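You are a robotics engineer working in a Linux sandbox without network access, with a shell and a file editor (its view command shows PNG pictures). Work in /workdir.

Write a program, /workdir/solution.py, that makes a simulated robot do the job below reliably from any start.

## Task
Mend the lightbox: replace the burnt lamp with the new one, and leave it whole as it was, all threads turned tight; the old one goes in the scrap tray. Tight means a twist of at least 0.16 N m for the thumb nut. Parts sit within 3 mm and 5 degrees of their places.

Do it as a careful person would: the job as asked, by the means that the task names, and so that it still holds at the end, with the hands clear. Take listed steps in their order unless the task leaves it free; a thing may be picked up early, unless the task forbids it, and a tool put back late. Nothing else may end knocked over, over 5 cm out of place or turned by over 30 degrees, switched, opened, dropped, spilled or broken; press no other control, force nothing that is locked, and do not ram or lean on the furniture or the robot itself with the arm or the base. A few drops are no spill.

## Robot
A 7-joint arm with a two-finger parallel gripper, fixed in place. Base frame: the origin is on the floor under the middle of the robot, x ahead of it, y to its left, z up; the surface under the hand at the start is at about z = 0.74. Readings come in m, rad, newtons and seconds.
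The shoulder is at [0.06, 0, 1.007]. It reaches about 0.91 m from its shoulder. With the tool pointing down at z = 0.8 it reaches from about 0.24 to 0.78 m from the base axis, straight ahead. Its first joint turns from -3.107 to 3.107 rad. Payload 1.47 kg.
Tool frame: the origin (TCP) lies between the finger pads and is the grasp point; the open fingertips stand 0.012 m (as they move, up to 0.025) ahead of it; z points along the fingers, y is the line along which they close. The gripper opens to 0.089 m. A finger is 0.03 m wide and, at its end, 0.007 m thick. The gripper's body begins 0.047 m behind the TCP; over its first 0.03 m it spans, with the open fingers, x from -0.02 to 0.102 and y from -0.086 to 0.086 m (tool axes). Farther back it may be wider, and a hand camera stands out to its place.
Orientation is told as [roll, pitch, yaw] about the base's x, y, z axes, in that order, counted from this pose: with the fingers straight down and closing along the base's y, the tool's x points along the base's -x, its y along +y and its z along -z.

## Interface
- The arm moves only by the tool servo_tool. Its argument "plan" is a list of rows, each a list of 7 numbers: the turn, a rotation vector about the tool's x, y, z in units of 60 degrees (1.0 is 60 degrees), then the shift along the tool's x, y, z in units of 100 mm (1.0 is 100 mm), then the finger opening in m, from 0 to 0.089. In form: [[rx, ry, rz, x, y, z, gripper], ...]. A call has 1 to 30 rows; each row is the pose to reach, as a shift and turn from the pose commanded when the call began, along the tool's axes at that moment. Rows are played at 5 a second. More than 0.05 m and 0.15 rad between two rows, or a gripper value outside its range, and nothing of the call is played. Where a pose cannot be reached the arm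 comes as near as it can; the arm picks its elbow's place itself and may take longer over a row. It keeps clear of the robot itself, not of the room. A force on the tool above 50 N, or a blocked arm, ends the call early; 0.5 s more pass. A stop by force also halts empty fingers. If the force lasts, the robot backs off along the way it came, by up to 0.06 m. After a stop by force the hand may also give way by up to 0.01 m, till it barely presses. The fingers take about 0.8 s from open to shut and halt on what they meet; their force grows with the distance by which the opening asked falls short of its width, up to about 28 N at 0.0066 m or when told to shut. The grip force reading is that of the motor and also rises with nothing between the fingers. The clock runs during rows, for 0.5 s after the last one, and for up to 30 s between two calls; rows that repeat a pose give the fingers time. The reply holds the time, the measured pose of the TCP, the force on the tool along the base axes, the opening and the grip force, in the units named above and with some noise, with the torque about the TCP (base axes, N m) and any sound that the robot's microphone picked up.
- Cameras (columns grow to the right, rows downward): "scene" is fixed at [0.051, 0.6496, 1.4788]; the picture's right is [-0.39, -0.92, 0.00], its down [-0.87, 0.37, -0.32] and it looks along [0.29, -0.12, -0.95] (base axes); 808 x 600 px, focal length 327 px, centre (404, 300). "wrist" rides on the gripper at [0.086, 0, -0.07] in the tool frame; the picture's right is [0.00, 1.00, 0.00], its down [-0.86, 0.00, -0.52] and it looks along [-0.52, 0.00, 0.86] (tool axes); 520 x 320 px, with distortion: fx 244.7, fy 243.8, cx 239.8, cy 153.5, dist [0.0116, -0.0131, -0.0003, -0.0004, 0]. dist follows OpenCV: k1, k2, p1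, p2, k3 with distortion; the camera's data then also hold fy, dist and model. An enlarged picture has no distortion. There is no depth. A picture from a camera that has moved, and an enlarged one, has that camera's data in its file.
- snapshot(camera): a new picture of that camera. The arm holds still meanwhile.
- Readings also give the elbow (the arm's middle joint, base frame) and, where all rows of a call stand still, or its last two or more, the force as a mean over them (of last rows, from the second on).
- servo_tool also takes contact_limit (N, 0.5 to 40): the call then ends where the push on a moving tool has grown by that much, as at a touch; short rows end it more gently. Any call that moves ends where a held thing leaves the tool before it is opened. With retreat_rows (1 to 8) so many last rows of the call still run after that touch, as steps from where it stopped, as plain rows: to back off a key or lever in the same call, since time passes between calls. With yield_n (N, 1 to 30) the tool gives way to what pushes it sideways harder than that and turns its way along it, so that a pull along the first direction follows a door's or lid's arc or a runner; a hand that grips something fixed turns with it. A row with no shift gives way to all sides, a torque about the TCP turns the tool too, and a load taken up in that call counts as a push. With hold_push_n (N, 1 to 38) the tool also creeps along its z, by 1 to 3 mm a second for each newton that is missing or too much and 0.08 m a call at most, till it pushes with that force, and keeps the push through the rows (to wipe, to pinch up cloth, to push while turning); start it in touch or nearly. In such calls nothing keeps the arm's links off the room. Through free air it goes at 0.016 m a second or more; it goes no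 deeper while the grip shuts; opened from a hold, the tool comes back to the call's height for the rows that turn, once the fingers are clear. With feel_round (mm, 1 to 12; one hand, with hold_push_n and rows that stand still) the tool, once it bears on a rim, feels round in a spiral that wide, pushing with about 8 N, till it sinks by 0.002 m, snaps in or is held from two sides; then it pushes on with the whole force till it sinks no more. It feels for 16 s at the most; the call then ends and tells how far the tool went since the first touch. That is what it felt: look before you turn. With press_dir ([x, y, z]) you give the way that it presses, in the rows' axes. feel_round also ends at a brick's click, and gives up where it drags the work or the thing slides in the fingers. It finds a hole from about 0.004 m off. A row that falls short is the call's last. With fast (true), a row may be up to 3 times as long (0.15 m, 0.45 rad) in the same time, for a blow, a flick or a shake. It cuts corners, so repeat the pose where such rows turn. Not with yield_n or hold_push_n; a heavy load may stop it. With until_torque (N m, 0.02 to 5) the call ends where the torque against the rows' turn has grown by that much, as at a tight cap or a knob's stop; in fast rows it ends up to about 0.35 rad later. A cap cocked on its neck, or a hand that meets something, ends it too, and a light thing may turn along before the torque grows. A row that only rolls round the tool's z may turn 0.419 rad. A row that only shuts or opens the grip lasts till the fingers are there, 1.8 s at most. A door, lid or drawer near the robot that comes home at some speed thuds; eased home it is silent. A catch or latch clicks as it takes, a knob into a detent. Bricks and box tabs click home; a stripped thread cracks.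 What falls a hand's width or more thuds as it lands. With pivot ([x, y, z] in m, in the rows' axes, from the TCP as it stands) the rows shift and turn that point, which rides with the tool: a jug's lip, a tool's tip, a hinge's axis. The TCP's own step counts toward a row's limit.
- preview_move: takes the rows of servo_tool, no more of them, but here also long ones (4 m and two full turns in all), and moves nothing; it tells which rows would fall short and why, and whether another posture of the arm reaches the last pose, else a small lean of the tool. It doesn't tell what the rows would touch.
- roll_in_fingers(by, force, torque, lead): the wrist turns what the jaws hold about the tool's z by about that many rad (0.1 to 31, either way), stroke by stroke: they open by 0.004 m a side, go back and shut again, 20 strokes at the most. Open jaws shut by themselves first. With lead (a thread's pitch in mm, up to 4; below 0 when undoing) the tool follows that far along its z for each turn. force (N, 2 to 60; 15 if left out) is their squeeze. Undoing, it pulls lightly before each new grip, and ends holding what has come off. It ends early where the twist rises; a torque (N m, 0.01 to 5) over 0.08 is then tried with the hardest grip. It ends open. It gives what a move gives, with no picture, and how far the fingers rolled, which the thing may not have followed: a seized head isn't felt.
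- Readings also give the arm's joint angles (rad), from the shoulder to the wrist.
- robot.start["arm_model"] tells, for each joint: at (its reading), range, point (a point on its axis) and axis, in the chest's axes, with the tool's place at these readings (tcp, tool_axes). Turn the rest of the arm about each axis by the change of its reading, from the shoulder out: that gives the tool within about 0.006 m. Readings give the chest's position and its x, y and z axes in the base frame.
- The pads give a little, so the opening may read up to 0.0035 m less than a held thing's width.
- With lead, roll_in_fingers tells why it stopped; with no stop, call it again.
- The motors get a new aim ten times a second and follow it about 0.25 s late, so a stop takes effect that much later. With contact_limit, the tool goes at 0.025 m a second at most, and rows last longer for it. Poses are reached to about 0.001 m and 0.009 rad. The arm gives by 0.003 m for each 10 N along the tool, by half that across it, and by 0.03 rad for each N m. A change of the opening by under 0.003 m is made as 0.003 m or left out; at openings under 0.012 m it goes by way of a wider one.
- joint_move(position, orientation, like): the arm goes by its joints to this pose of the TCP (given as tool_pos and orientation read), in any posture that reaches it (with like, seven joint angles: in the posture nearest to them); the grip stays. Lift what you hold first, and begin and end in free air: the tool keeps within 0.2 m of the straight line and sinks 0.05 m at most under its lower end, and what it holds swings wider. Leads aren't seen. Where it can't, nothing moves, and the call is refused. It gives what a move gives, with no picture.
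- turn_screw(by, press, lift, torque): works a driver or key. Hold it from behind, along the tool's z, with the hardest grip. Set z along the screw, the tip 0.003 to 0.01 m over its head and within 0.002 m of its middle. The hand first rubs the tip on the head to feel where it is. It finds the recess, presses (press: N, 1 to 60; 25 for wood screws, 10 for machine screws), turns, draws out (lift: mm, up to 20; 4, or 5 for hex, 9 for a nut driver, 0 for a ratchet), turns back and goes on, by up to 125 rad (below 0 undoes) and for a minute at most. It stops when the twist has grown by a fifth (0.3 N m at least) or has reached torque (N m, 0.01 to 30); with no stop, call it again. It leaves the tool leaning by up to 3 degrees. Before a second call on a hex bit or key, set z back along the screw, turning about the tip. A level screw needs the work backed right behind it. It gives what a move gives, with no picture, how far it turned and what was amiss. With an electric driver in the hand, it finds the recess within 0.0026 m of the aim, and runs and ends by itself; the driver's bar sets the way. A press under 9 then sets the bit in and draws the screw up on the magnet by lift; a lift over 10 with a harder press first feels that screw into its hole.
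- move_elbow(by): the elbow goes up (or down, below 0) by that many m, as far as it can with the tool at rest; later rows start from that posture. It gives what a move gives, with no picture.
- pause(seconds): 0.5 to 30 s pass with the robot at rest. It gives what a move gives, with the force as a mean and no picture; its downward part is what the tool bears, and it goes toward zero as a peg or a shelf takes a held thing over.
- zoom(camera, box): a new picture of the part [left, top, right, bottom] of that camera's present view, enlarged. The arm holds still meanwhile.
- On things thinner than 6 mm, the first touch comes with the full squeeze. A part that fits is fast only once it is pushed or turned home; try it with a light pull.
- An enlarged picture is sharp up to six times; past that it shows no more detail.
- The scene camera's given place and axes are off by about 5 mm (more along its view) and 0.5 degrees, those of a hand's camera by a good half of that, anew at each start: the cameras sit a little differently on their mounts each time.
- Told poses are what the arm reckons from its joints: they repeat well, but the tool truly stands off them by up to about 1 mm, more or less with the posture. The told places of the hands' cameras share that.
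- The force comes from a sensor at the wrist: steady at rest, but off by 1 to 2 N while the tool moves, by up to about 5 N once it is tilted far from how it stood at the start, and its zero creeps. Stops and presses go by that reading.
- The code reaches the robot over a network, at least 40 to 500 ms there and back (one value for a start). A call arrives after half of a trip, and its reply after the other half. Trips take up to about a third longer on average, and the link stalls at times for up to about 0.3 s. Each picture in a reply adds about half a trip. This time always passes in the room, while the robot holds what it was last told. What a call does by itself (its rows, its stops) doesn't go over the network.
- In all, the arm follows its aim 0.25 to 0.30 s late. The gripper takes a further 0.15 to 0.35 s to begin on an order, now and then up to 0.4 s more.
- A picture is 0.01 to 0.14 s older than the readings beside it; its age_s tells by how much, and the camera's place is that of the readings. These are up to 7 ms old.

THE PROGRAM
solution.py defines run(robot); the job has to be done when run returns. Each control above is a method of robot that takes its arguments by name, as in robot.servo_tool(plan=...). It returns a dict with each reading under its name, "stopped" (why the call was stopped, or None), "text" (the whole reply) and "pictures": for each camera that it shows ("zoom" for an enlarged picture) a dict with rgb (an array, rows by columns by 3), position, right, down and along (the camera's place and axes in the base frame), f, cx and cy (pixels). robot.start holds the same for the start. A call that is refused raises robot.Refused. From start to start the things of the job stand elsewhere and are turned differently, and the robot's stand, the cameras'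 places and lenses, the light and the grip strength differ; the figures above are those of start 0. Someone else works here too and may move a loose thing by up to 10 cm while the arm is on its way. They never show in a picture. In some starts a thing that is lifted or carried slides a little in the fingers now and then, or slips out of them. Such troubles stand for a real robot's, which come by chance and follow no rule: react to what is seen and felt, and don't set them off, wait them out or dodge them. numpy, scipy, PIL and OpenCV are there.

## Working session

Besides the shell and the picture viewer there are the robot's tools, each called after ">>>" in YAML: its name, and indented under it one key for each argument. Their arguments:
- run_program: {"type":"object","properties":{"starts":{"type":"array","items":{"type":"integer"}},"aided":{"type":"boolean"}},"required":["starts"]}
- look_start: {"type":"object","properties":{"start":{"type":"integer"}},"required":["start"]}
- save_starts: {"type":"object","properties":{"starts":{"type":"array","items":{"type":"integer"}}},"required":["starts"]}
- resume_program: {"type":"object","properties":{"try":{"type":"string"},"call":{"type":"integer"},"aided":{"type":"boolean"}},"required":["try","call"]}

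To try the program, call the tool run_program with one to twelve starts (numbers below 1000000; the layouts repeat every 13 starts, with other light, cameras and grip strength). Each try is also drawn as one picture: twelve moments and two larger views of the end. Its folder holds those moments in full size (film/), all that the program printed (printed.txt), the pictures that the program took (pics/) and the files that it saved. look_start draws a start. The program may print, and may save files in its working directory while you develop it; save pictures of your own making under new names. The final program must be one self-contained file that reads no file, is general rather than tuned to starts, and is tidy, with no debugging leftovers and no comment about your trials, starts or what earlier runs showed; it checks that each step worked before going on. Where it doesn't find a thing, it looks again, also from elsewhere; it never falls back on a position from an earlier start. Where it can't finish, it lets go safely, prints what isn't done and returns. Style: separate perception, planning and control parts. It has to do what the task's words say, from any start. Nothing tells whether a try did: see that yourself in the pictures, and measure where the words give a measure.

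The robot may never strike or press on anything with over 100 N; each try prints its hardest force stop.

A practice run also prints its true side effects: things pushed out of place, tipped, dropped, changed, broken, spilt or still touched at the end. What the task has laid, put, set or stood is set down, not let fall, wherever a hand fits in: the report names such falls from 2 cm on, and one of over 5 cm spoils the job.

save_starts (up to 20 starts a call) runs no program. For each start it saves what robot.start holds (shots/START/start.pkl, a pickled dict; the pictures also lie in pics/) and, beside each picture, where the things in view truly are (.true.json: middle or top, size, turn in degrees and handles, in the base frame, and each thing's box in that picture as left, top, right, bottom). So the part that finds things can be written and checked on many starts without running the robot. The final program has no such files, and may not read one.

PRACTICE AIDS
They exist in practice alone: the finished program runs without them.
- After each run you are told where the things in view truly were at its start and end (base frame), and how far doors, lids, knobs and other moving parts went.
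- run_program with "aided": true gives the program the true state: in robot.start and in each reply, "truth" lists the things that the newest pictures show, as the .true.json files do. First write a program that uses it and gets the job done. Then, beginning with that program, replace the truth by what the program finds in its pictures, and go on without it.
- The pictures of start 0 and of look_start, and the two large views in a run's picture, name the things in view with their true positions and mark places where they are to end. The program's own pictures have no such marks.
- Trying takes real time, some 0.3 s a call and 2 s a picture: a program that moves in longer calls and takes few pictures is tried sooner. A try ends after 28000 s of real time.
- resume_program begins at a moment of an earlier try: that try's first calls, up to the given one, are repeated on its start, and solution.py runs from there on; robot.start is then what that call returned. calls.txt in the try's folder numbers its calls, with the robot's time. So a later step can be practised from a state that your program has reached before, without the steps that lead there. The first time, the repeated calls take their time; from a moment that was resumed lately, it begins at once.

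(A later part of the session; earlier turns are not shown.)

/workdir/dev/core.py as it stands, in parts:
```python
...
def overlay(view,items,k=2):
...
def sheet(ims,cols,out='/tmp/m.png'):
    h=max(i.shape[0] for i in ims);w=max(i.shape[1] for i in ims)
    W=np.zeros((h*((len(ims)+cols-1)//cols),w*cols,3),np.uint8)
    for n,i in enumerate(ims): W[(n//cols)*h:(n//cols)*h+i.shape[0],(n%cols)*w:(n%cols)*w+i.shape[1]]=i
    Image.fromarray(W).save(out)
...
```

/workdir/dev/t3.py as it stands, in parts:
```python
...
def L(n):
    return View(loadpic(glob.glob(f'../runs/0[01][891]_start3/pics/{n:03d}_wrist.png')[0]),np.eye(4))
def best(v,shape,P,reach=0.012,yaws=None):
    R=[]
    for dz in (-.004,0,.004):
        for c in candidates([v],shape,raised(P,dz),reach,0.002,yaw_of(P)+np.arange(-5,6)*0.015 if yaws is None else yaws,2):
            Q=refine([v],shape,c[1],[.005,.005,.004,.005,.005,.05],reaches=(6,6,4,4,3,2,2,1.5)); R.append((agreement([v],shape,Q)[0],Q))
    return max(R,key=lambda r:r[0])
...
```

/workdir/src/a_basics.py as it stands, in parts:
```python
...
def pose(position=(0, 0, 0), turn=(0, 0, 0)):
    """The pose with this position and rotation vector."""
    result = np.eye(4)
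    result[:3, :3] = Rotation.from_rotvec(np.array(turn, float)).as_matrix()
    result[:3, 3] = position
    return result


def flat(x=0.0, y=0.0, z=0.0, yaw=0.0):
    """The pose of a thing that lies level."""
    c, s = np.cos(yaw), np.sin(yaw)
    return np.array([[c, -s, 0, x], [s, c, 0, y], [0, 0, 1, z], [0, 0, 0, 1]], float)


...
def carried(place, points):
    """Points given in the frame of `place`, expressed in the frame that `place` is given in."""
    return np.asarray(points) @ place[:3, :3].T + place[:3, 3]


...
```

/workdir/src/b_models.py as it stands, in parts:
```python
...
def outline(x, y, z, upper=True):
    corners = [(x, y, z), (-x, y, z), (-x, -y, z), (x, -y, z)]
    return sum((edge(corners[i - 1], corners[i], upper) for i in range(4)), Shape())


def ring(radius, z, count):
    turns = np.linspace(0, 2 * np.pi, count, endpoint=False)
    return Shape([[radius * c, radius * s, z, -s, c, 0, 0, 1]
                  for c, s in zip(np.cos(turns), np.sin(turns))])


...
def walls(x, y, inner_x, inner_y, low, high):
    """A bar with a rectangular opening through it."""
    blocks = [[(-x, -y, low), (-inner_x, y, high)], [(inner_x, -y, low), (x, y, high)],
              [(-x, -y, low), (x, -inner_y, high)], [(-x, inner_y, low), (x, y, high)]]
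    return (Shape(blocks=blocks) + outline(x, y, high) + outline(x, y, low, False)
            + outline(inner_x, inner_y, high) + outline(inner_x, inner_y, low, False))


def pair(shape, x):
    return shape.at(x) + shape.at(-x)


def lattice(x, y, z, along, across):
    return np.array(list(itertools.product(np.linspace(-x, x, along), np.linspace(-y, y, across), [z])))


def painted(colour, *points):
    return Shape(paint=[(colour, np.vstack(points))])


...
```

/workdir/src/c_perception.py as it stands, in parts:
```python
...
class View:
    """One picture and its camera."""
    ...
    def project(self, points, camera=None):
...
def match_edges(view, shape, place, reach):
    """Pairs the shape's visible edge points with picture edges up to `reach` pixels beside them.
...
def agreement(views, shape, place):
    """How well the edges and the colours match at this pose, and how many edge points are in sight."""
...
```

View /tmp/m.png

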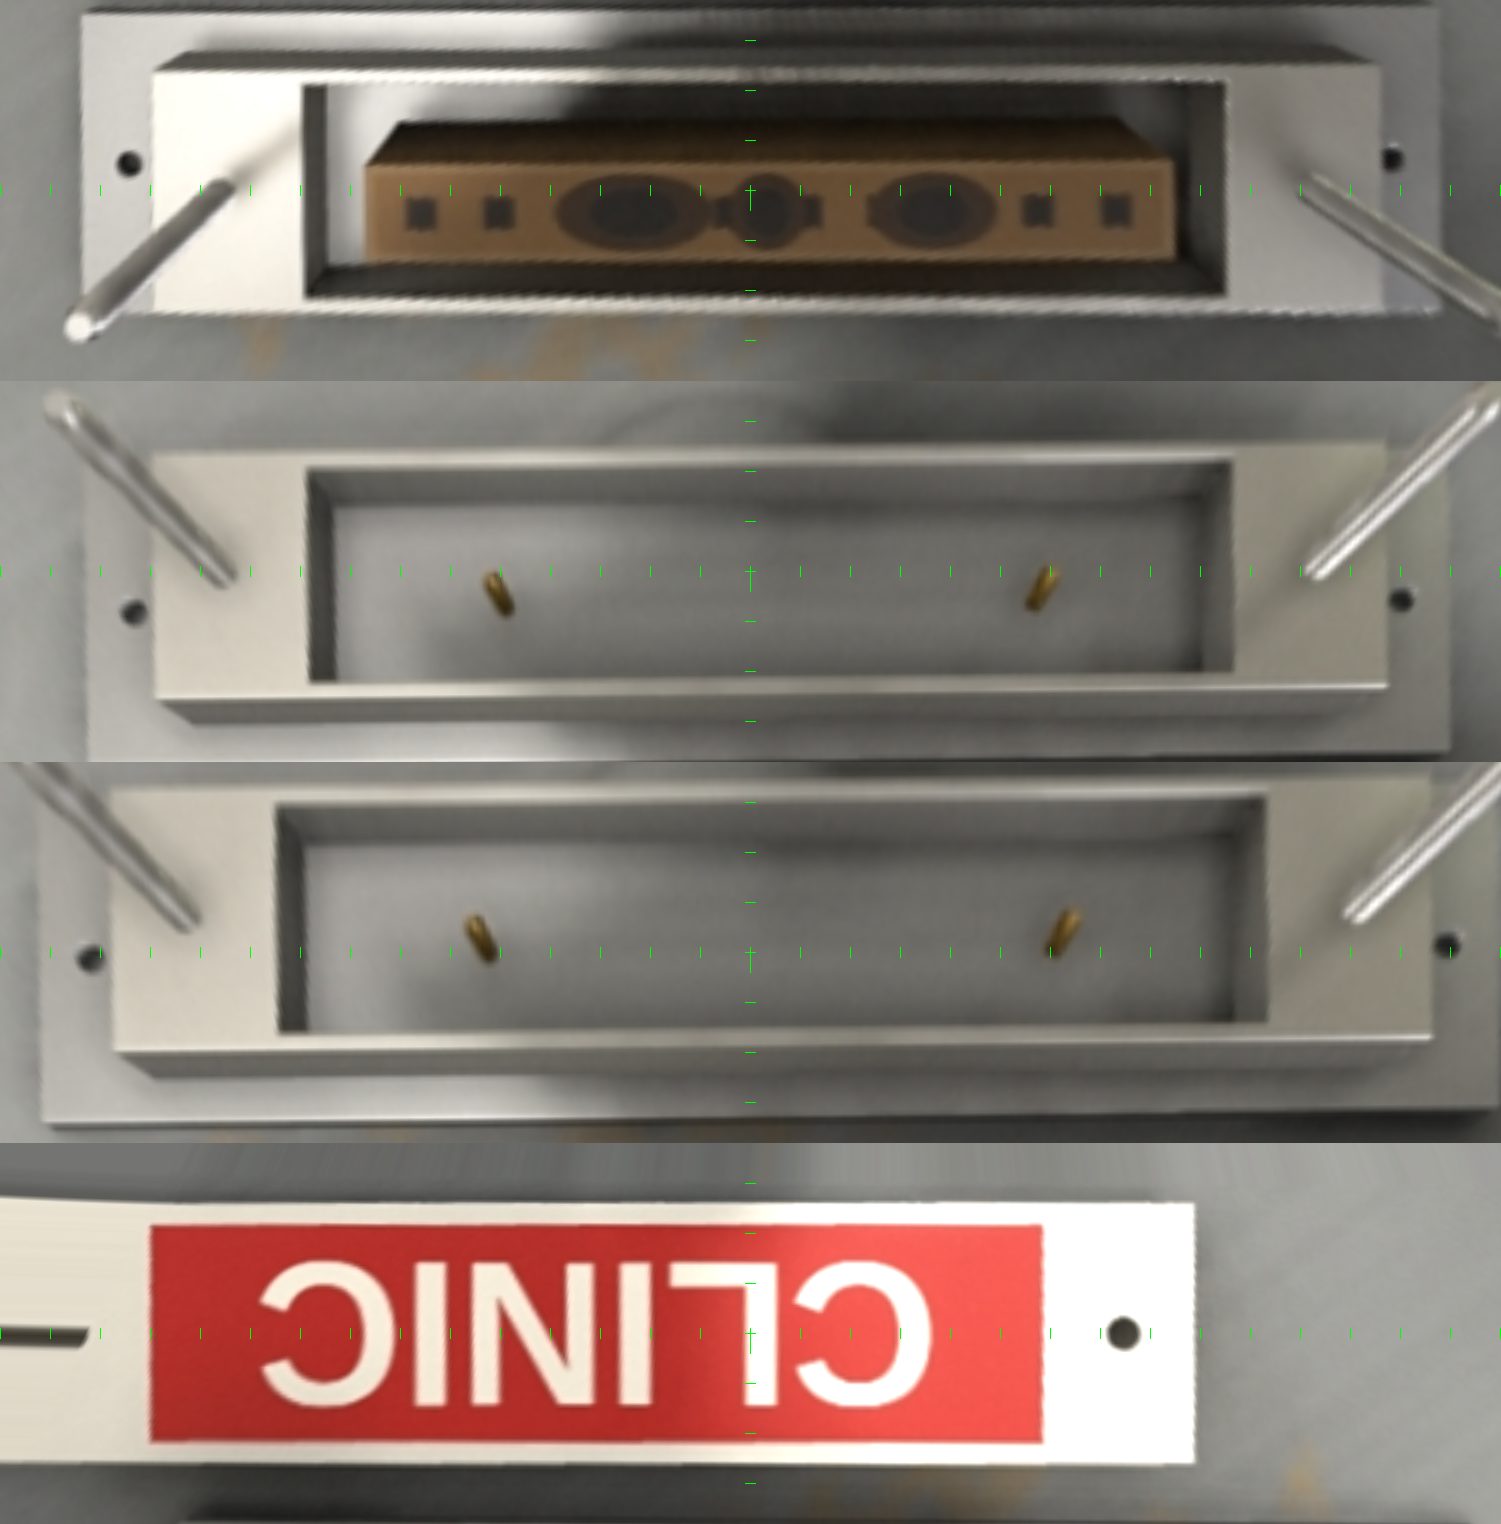

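```bash
cd /workdir/dev; cat > t4.py <<'E'
from t3 import *
def dimfit(items,make,d0,names):
    d=np.array(d0,float); Qs=[q for _,q in items]
    for it,reach in enumerate((3,3,2,2,1.5,1.5)):
        M=[]
        for (v,_),Q in zip(items,Qs):
            S=make(d); eye=carried(inverse(Q),v.camera[:3,3])
            pts,n,px,st=match_edges(v,S,Q,reach)
            def P(S):
                a=np.cross(S.edges[:,3:6],S.edges[:,:3]-eye); return S.edges[:,:3]+S.edges[:,6:7]*a/(norm(a,axis=1,keepdims=True)+1e-9)
            A=P(S); idx=np.array([np.argmin(norm(A-p,axis=1)) for p in pts])
            J=[]
            for k in range(len(d)):
                S2=make(d+1e-7*np.eye(len(d))[k]); J.append(((P(S2)-A)/1e-7)[idx] if len(S2.edges)==len(A) else np.zeros((len(idx),3)))
            M.append((v,Q,pts,n,px,st,np.array(J)))
        def res(x):
            r=[x[:len(d)]/.001]
            for i,(v,Q,pts,n,px,st,J) in enumerate(M):
                y=x[len(d)+6*i:len(d)+6*i+6]; r.append(y[3:5]/.005)
                r.append(np.sqrt(st)*((v.project(carried(Q@pose(y[:3],y[3:]),pts+np.tensordot(x[:len(d)],J,1)))-px)*n).sum(1)/0.4)
            return np.concatenate(r)
        x=least_squares(res,np.zeros(len(d)+6*len(M)),x_scale=.001,loss='cauchy').x
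        d=d+x[:len(d)]; Qs=[Q@pose(x[len(d)+6*i:][:3],x[len(d)+6*i:][3:6]) for i,Q in enumerate(Qs)]
    print(dict(zip(names.split(),np.round(d*1e3,2).tolist())),[round(float(agreement([v],make(d),Q)[0]),2) for (v,_),Q in zip(items,Qs)],[round(float(Q[2,3]),4) for Q in Qs])
    return [overlay(v,[(make(d),Q)]) for (v,_),Q in zip(items,Qs)]
ims=[]
P=flat(.643,.233,.747,np.radians(-81))
def H(d): return bar(.142,.032,0,d[0])+walls(d[1],d[2],d[3],d[4],d[0],.016)+pair(ring(d[5],d[0],6),d[6])+pair(rod(d[7],.016,.052),.106)
d0=[.004,.12,.024,.09,.021,.0025,.132,.003]
it=[(v,best(v,H(d0),P,.02)[1]) for v in map(L,(113,138,143,111))]
ims+=dimfit(it,H,d0,'plate bx by cx cy hr hx stud')[1:3]
def F(d): return bar(.12,.026,0,.018)+outline(d[0],d[1],.018)+pair(ring(d[2],.018,8),.106)
d0=[.0895,.0215,.0033]
it=[(v,best(v,F(d0)+painted('red', lattice(0.082, 0.017, 0.018, 12, 2)),P@flat(y=-.07),.06)[1]) for v in map(L,(109,111,113,138,143))]
ims+=dimfit(it,F,d0,'px py hr')[1:2]
def R(d): return walls(.122,.028,d[0],d[1],0,.01)+pair(ring(d[2],.01,8),.106)
d0=[.088,.02,.0033]
it=[(v,best(v,R(d0)+painted('dark', lattice(0.106, 0.016, 0.010, 2, 2), lattice(0.080, 0.024, 0.010, 6, 2)),P@flat(y=-.15),.04)[1]) for v in map(L,(109,92,113))]
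ims+=dimfit(it,R,d0,'wx wy hr')[:1]
sheet(ims,2)
E
python t4.py
```

```text
{'plate': 4.34, 'bx': 120.01, 'by': 23.89, 'cx': 90.21, 'cy': 21.12, 'hr': 2.4, 'hx': 131.96, 'stud': 3.0} [0.91, 0.84, 0.88, 0.86] [0.7474, 0.7472, 0.7467, 0.7467]
{'px': 89.73, 'py': 21.77, 'hr': 3.06} [0.99, 0.78, 0.75, 0.99, 0.96] [0.7486, 0.7466, 0.7482, 0.7475, 0.7493]
{'wx': 86.75, 'wy': 20.76, 'hr': 4.52} [0.69, 0.64, 0.41] [0.7432, 0.7465, 0.7463]
```

View /tmp/m.png

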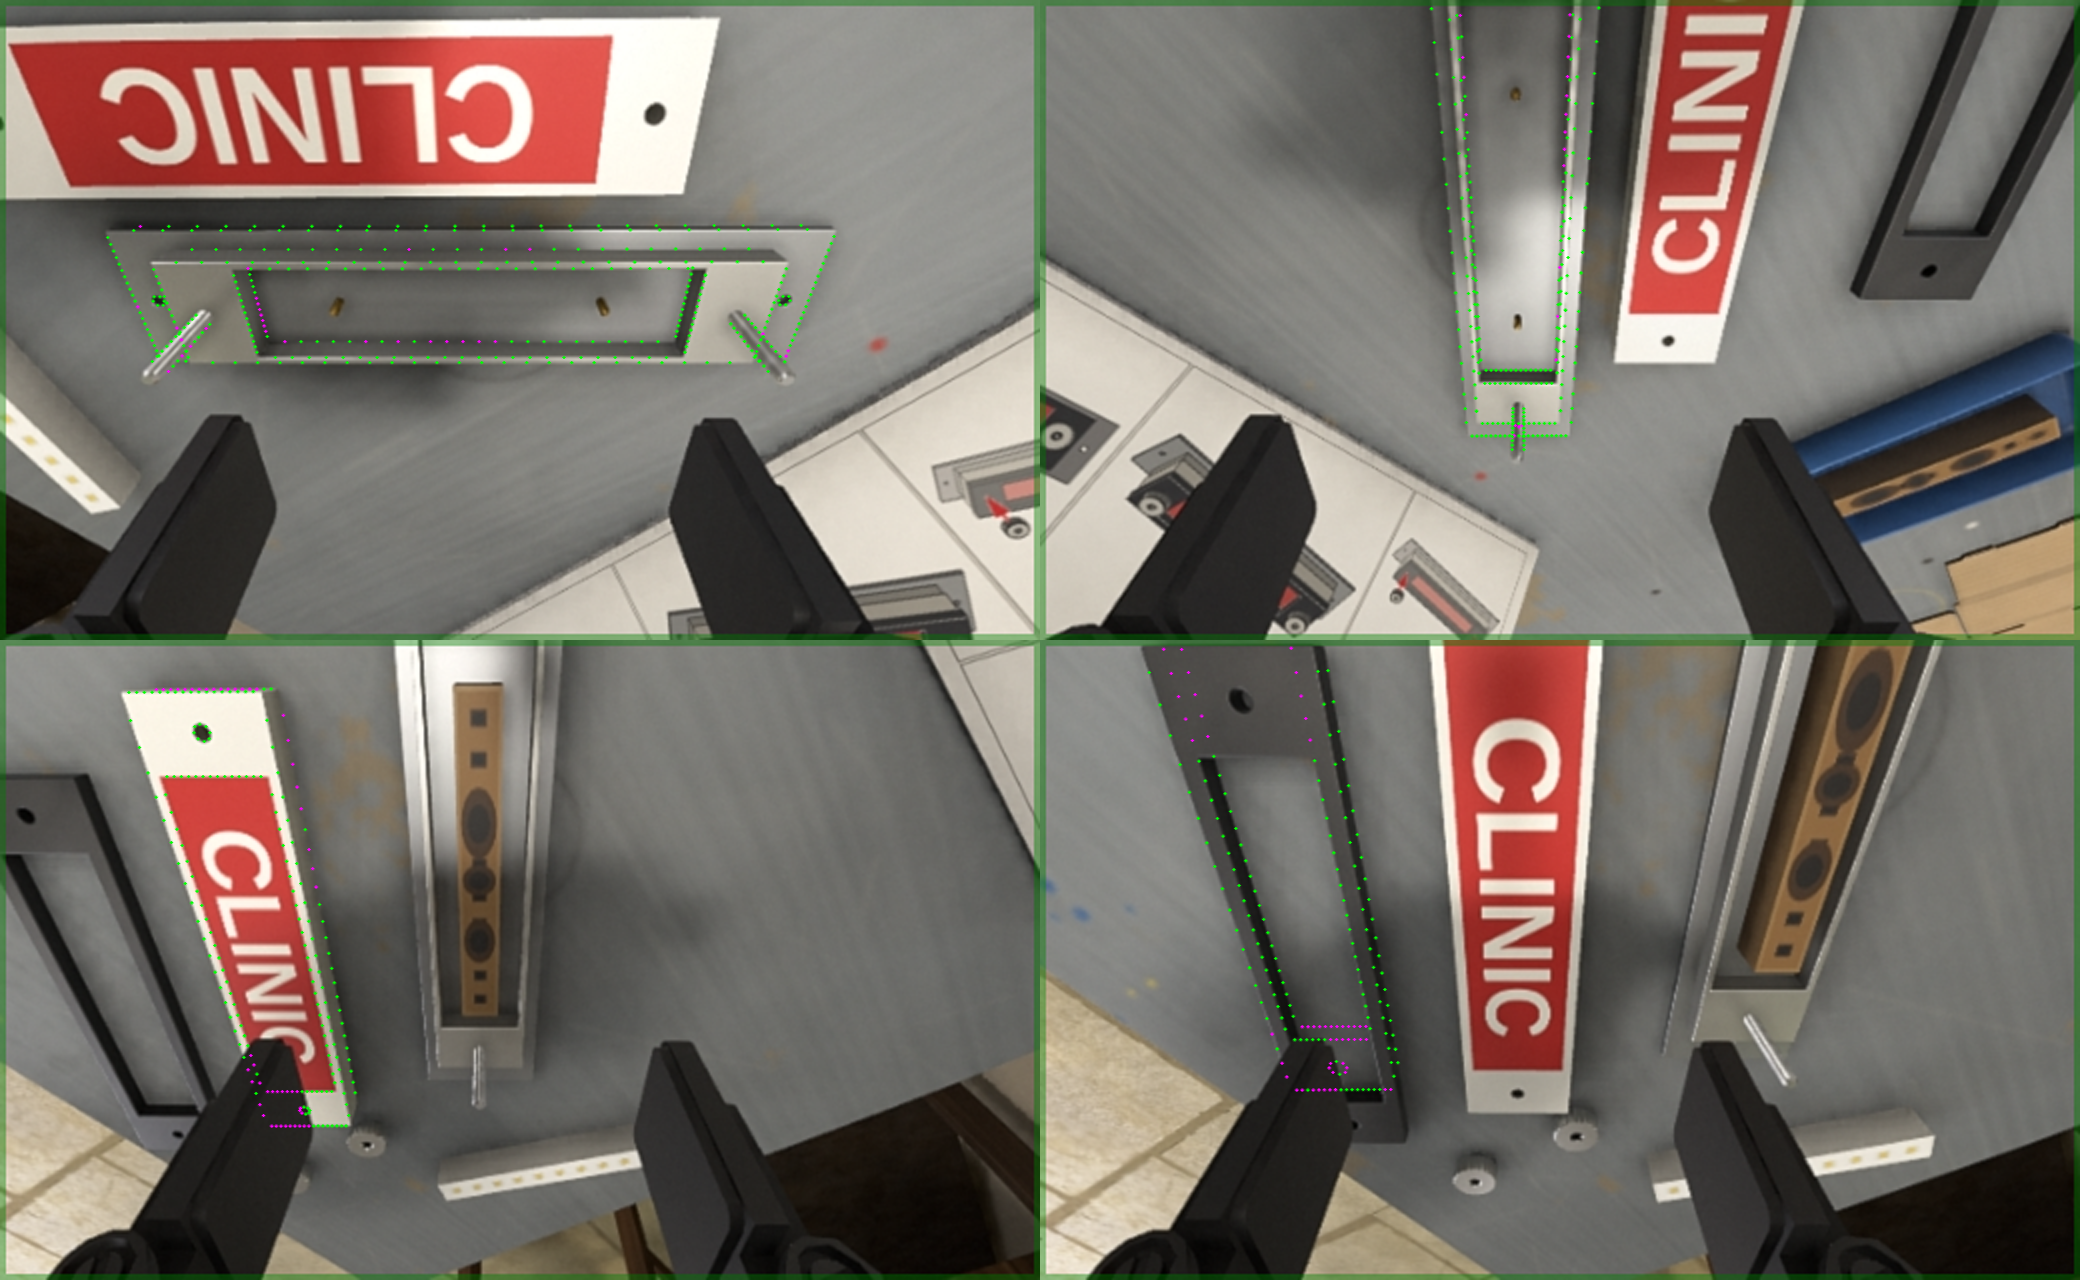

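```bash
cd /workdir/dev; cat > t5.py <<'E'
from t3 import *
def tip_depth(gap): return np.interp(gap,[0,.026,.04,.056,.07,.089],[.0245,.0245,.0235,.0215,.0185,.012])
def finger_blocks(gap):
    y,z=gap/2,tip_depth(gap)
    one=[[(-.015,y,z-.055),(.015,y+.007,z)],[(-.015,y,z-.055),(.015,y+.011,z-.018)],[(-.018,y+.004,z-.07),(.018,y+.024,z-.040)],[(-.02,y+.01,z-.08),(.02,y+.035,z-.055)]]
    one=np.array(one); return np.vstack([one,np.sort(one*[1,-1,1],axis=1)])
st=pickle.load(open('../shots/3/start.pkl','rb')); 
def tool(r): 
    T=pose(r['tool_pos']); T[:3,:3]=Rotation.from_euler('xyz',r['orientation']).as_matrix()@np.diag([-1,1,-1]); return T
M=inverse(tool(st))@View(st['pictures']['wrist'],np.eye(4)).told; print(M)
ims=[]
def draw(v,C,gap):
    im=cv2.resize(np.uint8(255*(v.rgb/255)**.55),None,fx=2,fy=2,interpolation=cv2.INTER_CUBIC)
    for lo,hi in finger_blocks(gap):
        u=v.project(np.array(list(itertools.product(*zip(lo,hi)))),M@C)
        cv2.polylines(im,[cv2.convexHull(np.int32(u*2))],True,(0,255,0),1)
    ims.append(im[300:])
for s in (8,12):
    D=pickle.load(open(f'../runs/015_start{s}/data.pkl','rb')); C,Q=pickle.load(open(f'../runs/015_start{s}/cal.pkl','rb')); draw(View(D[-2]['pic'],C),C,.089)
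C=inverse(M)@pose((0,0,.0075))@M
for n,g in ((113,.089),(99,.052),(34,.026),(126,.018),(42,.04),(78,.07)): draw(L(n),C,g)
sheet(ims,2)
E
python t5.py
```

```text
[[ 0.0003 -0.8556 -0.5176  0.086 ]
 [ 1.     -0.0009  0.0021 -0.0005]
 [-0.0023 -0.5176  0.8556 -0.0694]
 [ 0.      0.      0.      1.    ]]
```

View /tmp/m.png

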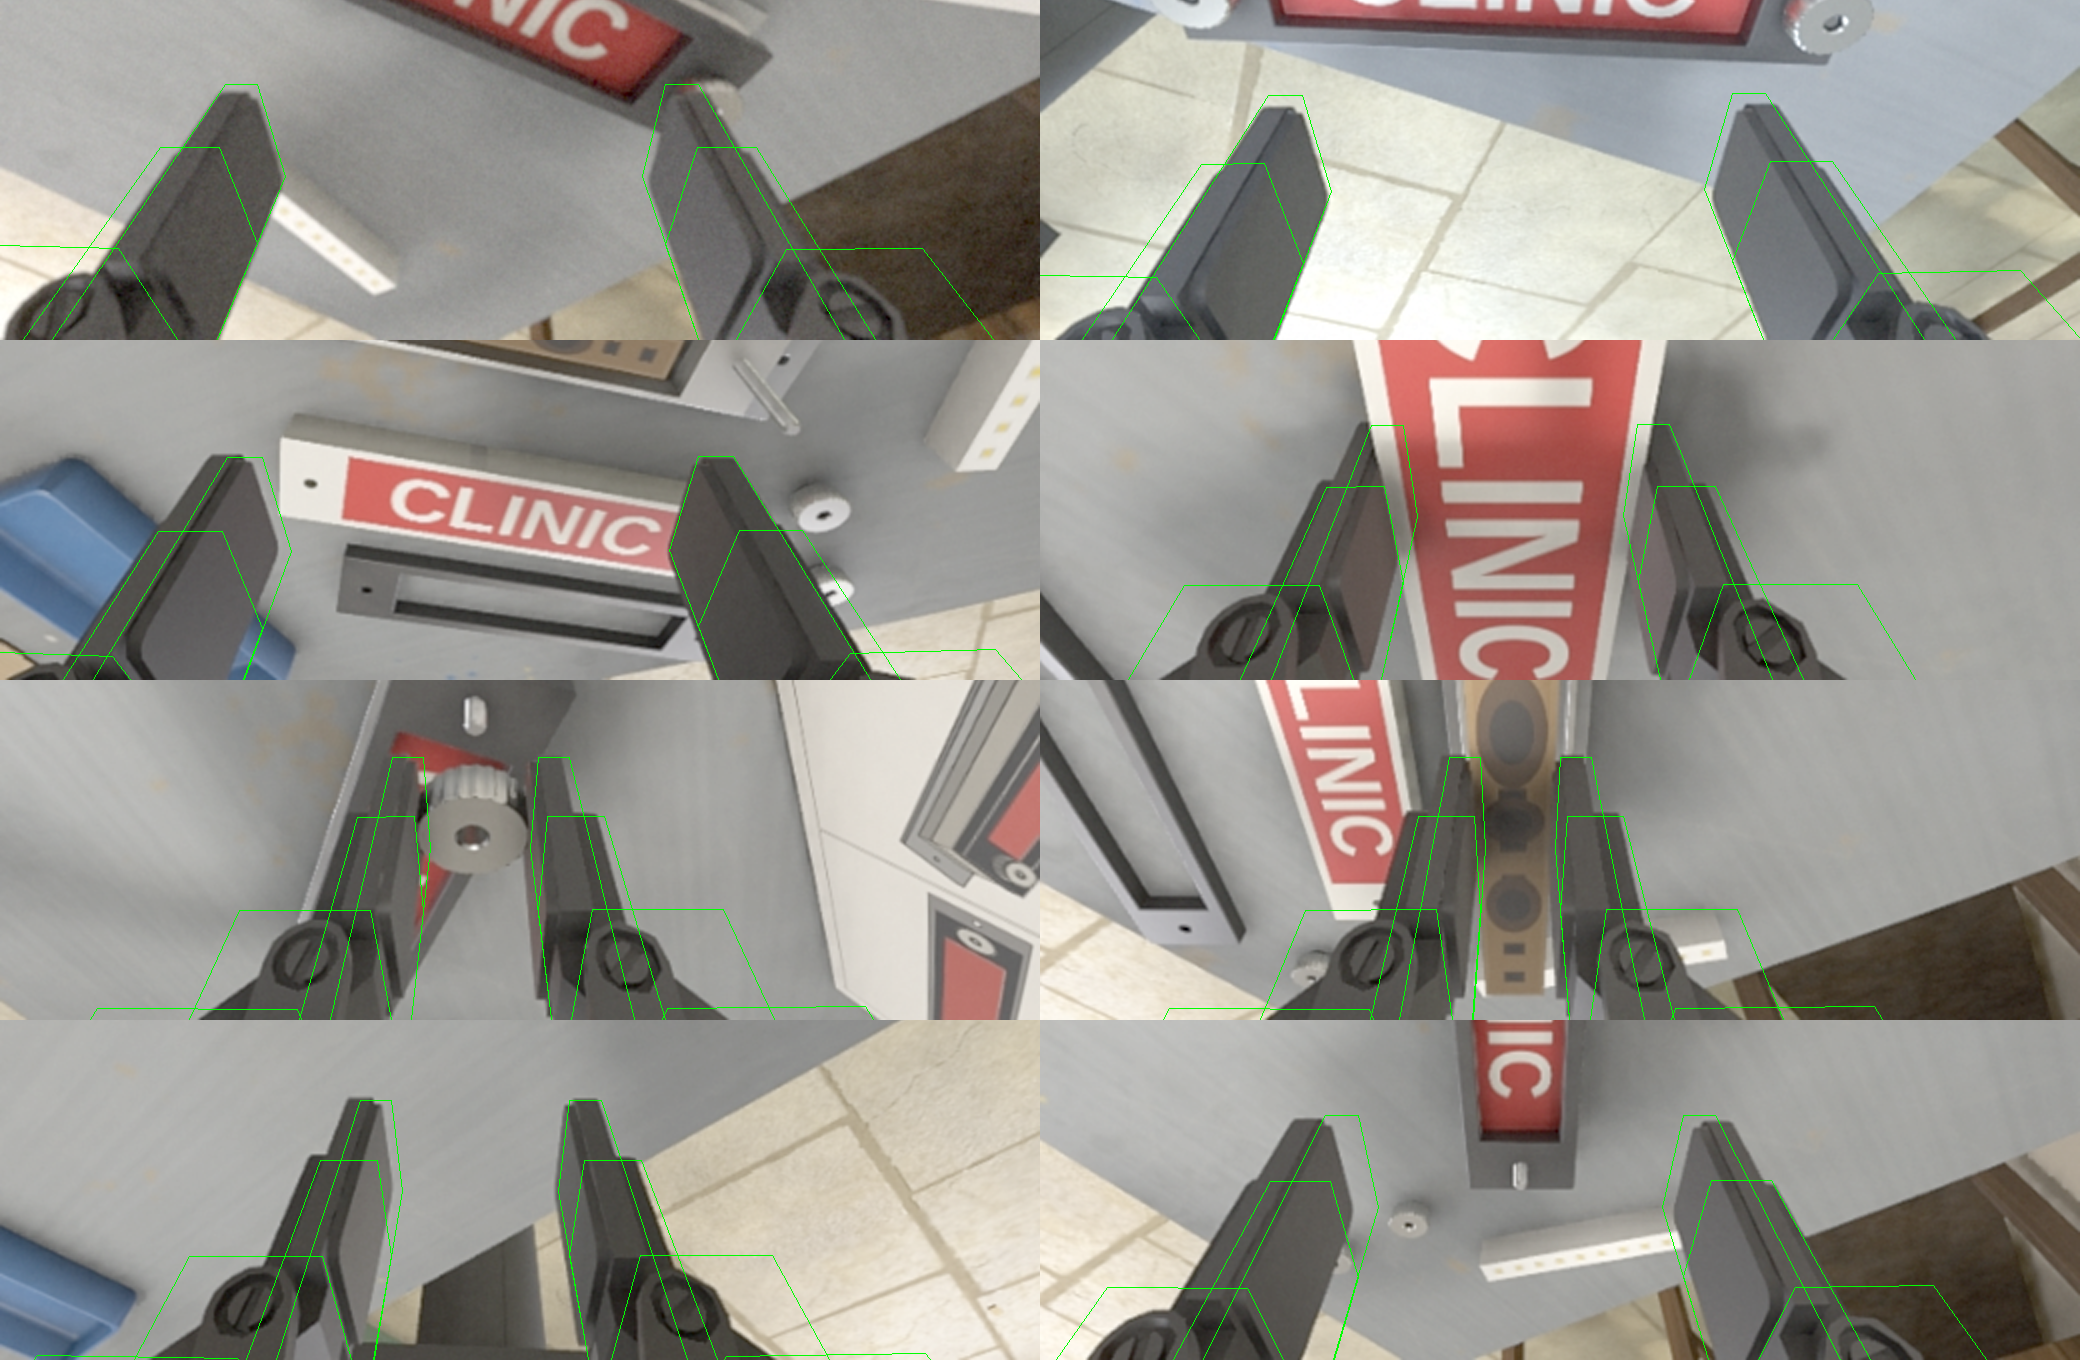

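```bash
cd /workdir; grep -h "roll(" runs/0{03,04,05,06,12,13,14}_start*/solution.py | grep -v "def roll" | sort | uniq | cut -c1-200; grep -h "fingers rolled\|come off\|twist" runs/0{03,04,05,06,13,14}_start*/printed.txt | cut -c1-520 | head -14; grep -n roll runs/00[345]_start0/calls.txt | cut -c1-200 | head
```

```text
        a.roll(by=-31,force=20,lead=-1.0); a.show('roll'); 
        a.roll(by=-6.28*3,force=20,lead=1.0*-1); a.show('roll'); 
        a.roll(by=3.0,lead=1.0,torque=tq,force=40); a.show(str(tq))
    a.roll(by=-6.28,force=20,lead=-1.0); a.show('roll'); a.tell()
roll t 46.3 p [0.3394, 0.5742, 0.8105] o [-0.005, 0.003, -0.251] F [0.1, 0.2, 0.0] M [-0.04, 0.01, 0.0] gap 0.0388 gf 0.1 q [0.707, 0.838, 0.583, 1.407, -0.489, 1.049, -1.508] | None | ['mean force: [0.05, -0.05, -0.08]', 'fingers rolled: -6.283', 'strokes: 3']
roll t 108.9 p [0.3377, 0.5721, 0.8127] o [-0.01, -0.002, 1.15] F [0.1, 0.3, -0.3] M [-0.06, 0.02, -0.01] gap 0.0388 gf 0.0 q [0.572, 0.908, 0.799, 1.414, -0.695, 1.11, -2.8] | None | ['mean force: [0.16, 0.15, -0.19]', 'fingers rolled: -13.963', 'strokes: 5']
roll t 185.0 p [0.3368, 0.5694, 0.8151] o [0.007, -0.003, 1.147] F [0.2, 0.1, 0.0] M [-0.02, 0.03, 0.0] gap 0.0388 gf 0.0 q [0.552, 0.899, 0.813, 1.433, -0.682, 1.103, -2.805] | None | ['mean force: [0.31, 0.04, -0.1]', 'fingers rolled: -15.708', 'strokes: 6']
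roll t 202.5 p [0.3381, 0.5709, 0.8211] o [0.007, -0.003, 1.145] F [0.0, 0.3, -0.3] M [-0.05, 0.0, 0.0] gap 0.026 gf 28.4 q [0.553, 0.897, 0.817, 1.417, -0.677, 1.117, -2.808] | it has come off its thread and is still held | ['fingers rolled: -3.142', 'strokes: 2', 'stopped: it has come off its thread and is still held']
roll t 220.4 p [0.3447, 0.5675, 0.8205] o [0.007, -0.002, 1.602] F [-0.1, 0.2, 0.1] M [-0.03, 0.01, 0.0] gap 0.0 gf 23.3 q [0.346, 1.607, 1.777, 1.354, -1.644, 1.763, -3.054] | the jaws are shut, and hold nothing | ['mean force: [0.41, -0.02, 1.07]', 'fingers rolled: 0.0', 'strokes: 0', 'stopped: the jaws are shut, and hold nothing']
0.2 t 501.4 p [0.6599, 0.1276, 0.8133] o [0.0, 0.002, -2.787] F [0.2, -0.1, 0.0] M [0.02, 0.03, 0.0] gap 0.0396 gf 0.0 q [0.112, 0.651, 0.122, 1.583, -0.094, 0.911, -0.087] | the twist at the wrist rose to the torque asked for | ['mean force: [0.2, -0.2, -0.12]', 'fingers rolled: 1.082', 'strokes: 3', 'stopped: the twist at the wrist rose to the torque asked for']
0.2 t 514.7 p [0.66, 0.1276, 0.8133] o [0.002, 0.002, -2.838] F [0.2, -0.1, 0.1] M [0.01, 0.05, 0.0] gap 0.0384 gf 0.0 q [0.12, 0.651, 0.112, 1.583, -0.087, 0.911, -0.04] | the twist at the wrist rose to the torque asked for | ['mean force: [0.2, -0.08, 0.22]', 'fingers rolled: 0.017', 'strokes: 2', 'stopped: the twist at the wrist rose to the torque asked for']
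0.25 t 529.0 p [0.6597, 0.1275, 0.8129] o [0.002, 0.002, -2.887] F [0.3, 0.1, -0.1] M [-0.02, 0.05, 0.0] gap 0.0384 gf 0.2 q [0.129, 0.651, 0.101, 1.585, -0.079, 0.909, 0.003] | the twist at the wrist rose to the torque asked for | ['mean force: [0.33, -0.08, -0.06]', 'fingers rolled: 0.524', 'strokes: 2', 'stopped: the twist at the wrist rose to the torque asked for']
0.3 t 547.6 p [0.6593, 0.1277, 0.8128] o [0.002, -0.005, 0.4] F [0.1, -0.4, 0.1] M [0.06, 0.01, 0.0] gap 0.0388 gf 0.1 q [0.574, 0.703, -0.464, 1.578, 0.368, 0.944, 2.73] | None | ['mean force: [0.3, -0.28, 0.28]', 'fingers rolled: 3.002', 'strokes: 3']
0.4 t 583.0 p [0.6594, 0.1281, 0.8129] o [-0.004, -0.005, 0.564] F [0.5, -0.5, 0.2] M [0.07, 0.07, -0.01] gap 0.0388 gf 0.0 q [0.557, 0.695, -0.438, 1.581, 0.342, 0.935, 2.583] | None | ['mean force: [0.43, -0.45, 0.18]', 'fingers rolled: 3.002', 'strokes: 4']
0.5 t 610.0 p [0.6595, 0.1286, 0.8134] o [-0.005, -0.003, 0.715] F [0.5, -0.7, 0.2] M [0.11, 0.08, 0.0] gap 0.0396 gf 0.1 q [0.539, 0.689, -0.412, 1.58, 0.319, 0.934, 2.447] | None | ['mean force: [0.43, -0.79, 0.06]', 'fingers rolled: 3.002', 'strokes: 3']
runs/004_start0/calls.txt:22:22 46.3 s roll_in_fingers
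runs/005_start0/calls.txt:22:22 46.3 s roll_in_fingers
runs/005_start0/calls.txt:23:23 108.9 s roll_in_fingers
runs/005_start0/calls.txt:25:25 185.0 s roll_in_fingers
runs/005_start0/calls.txt:27:27 202.5 s roll_in_fingers
```

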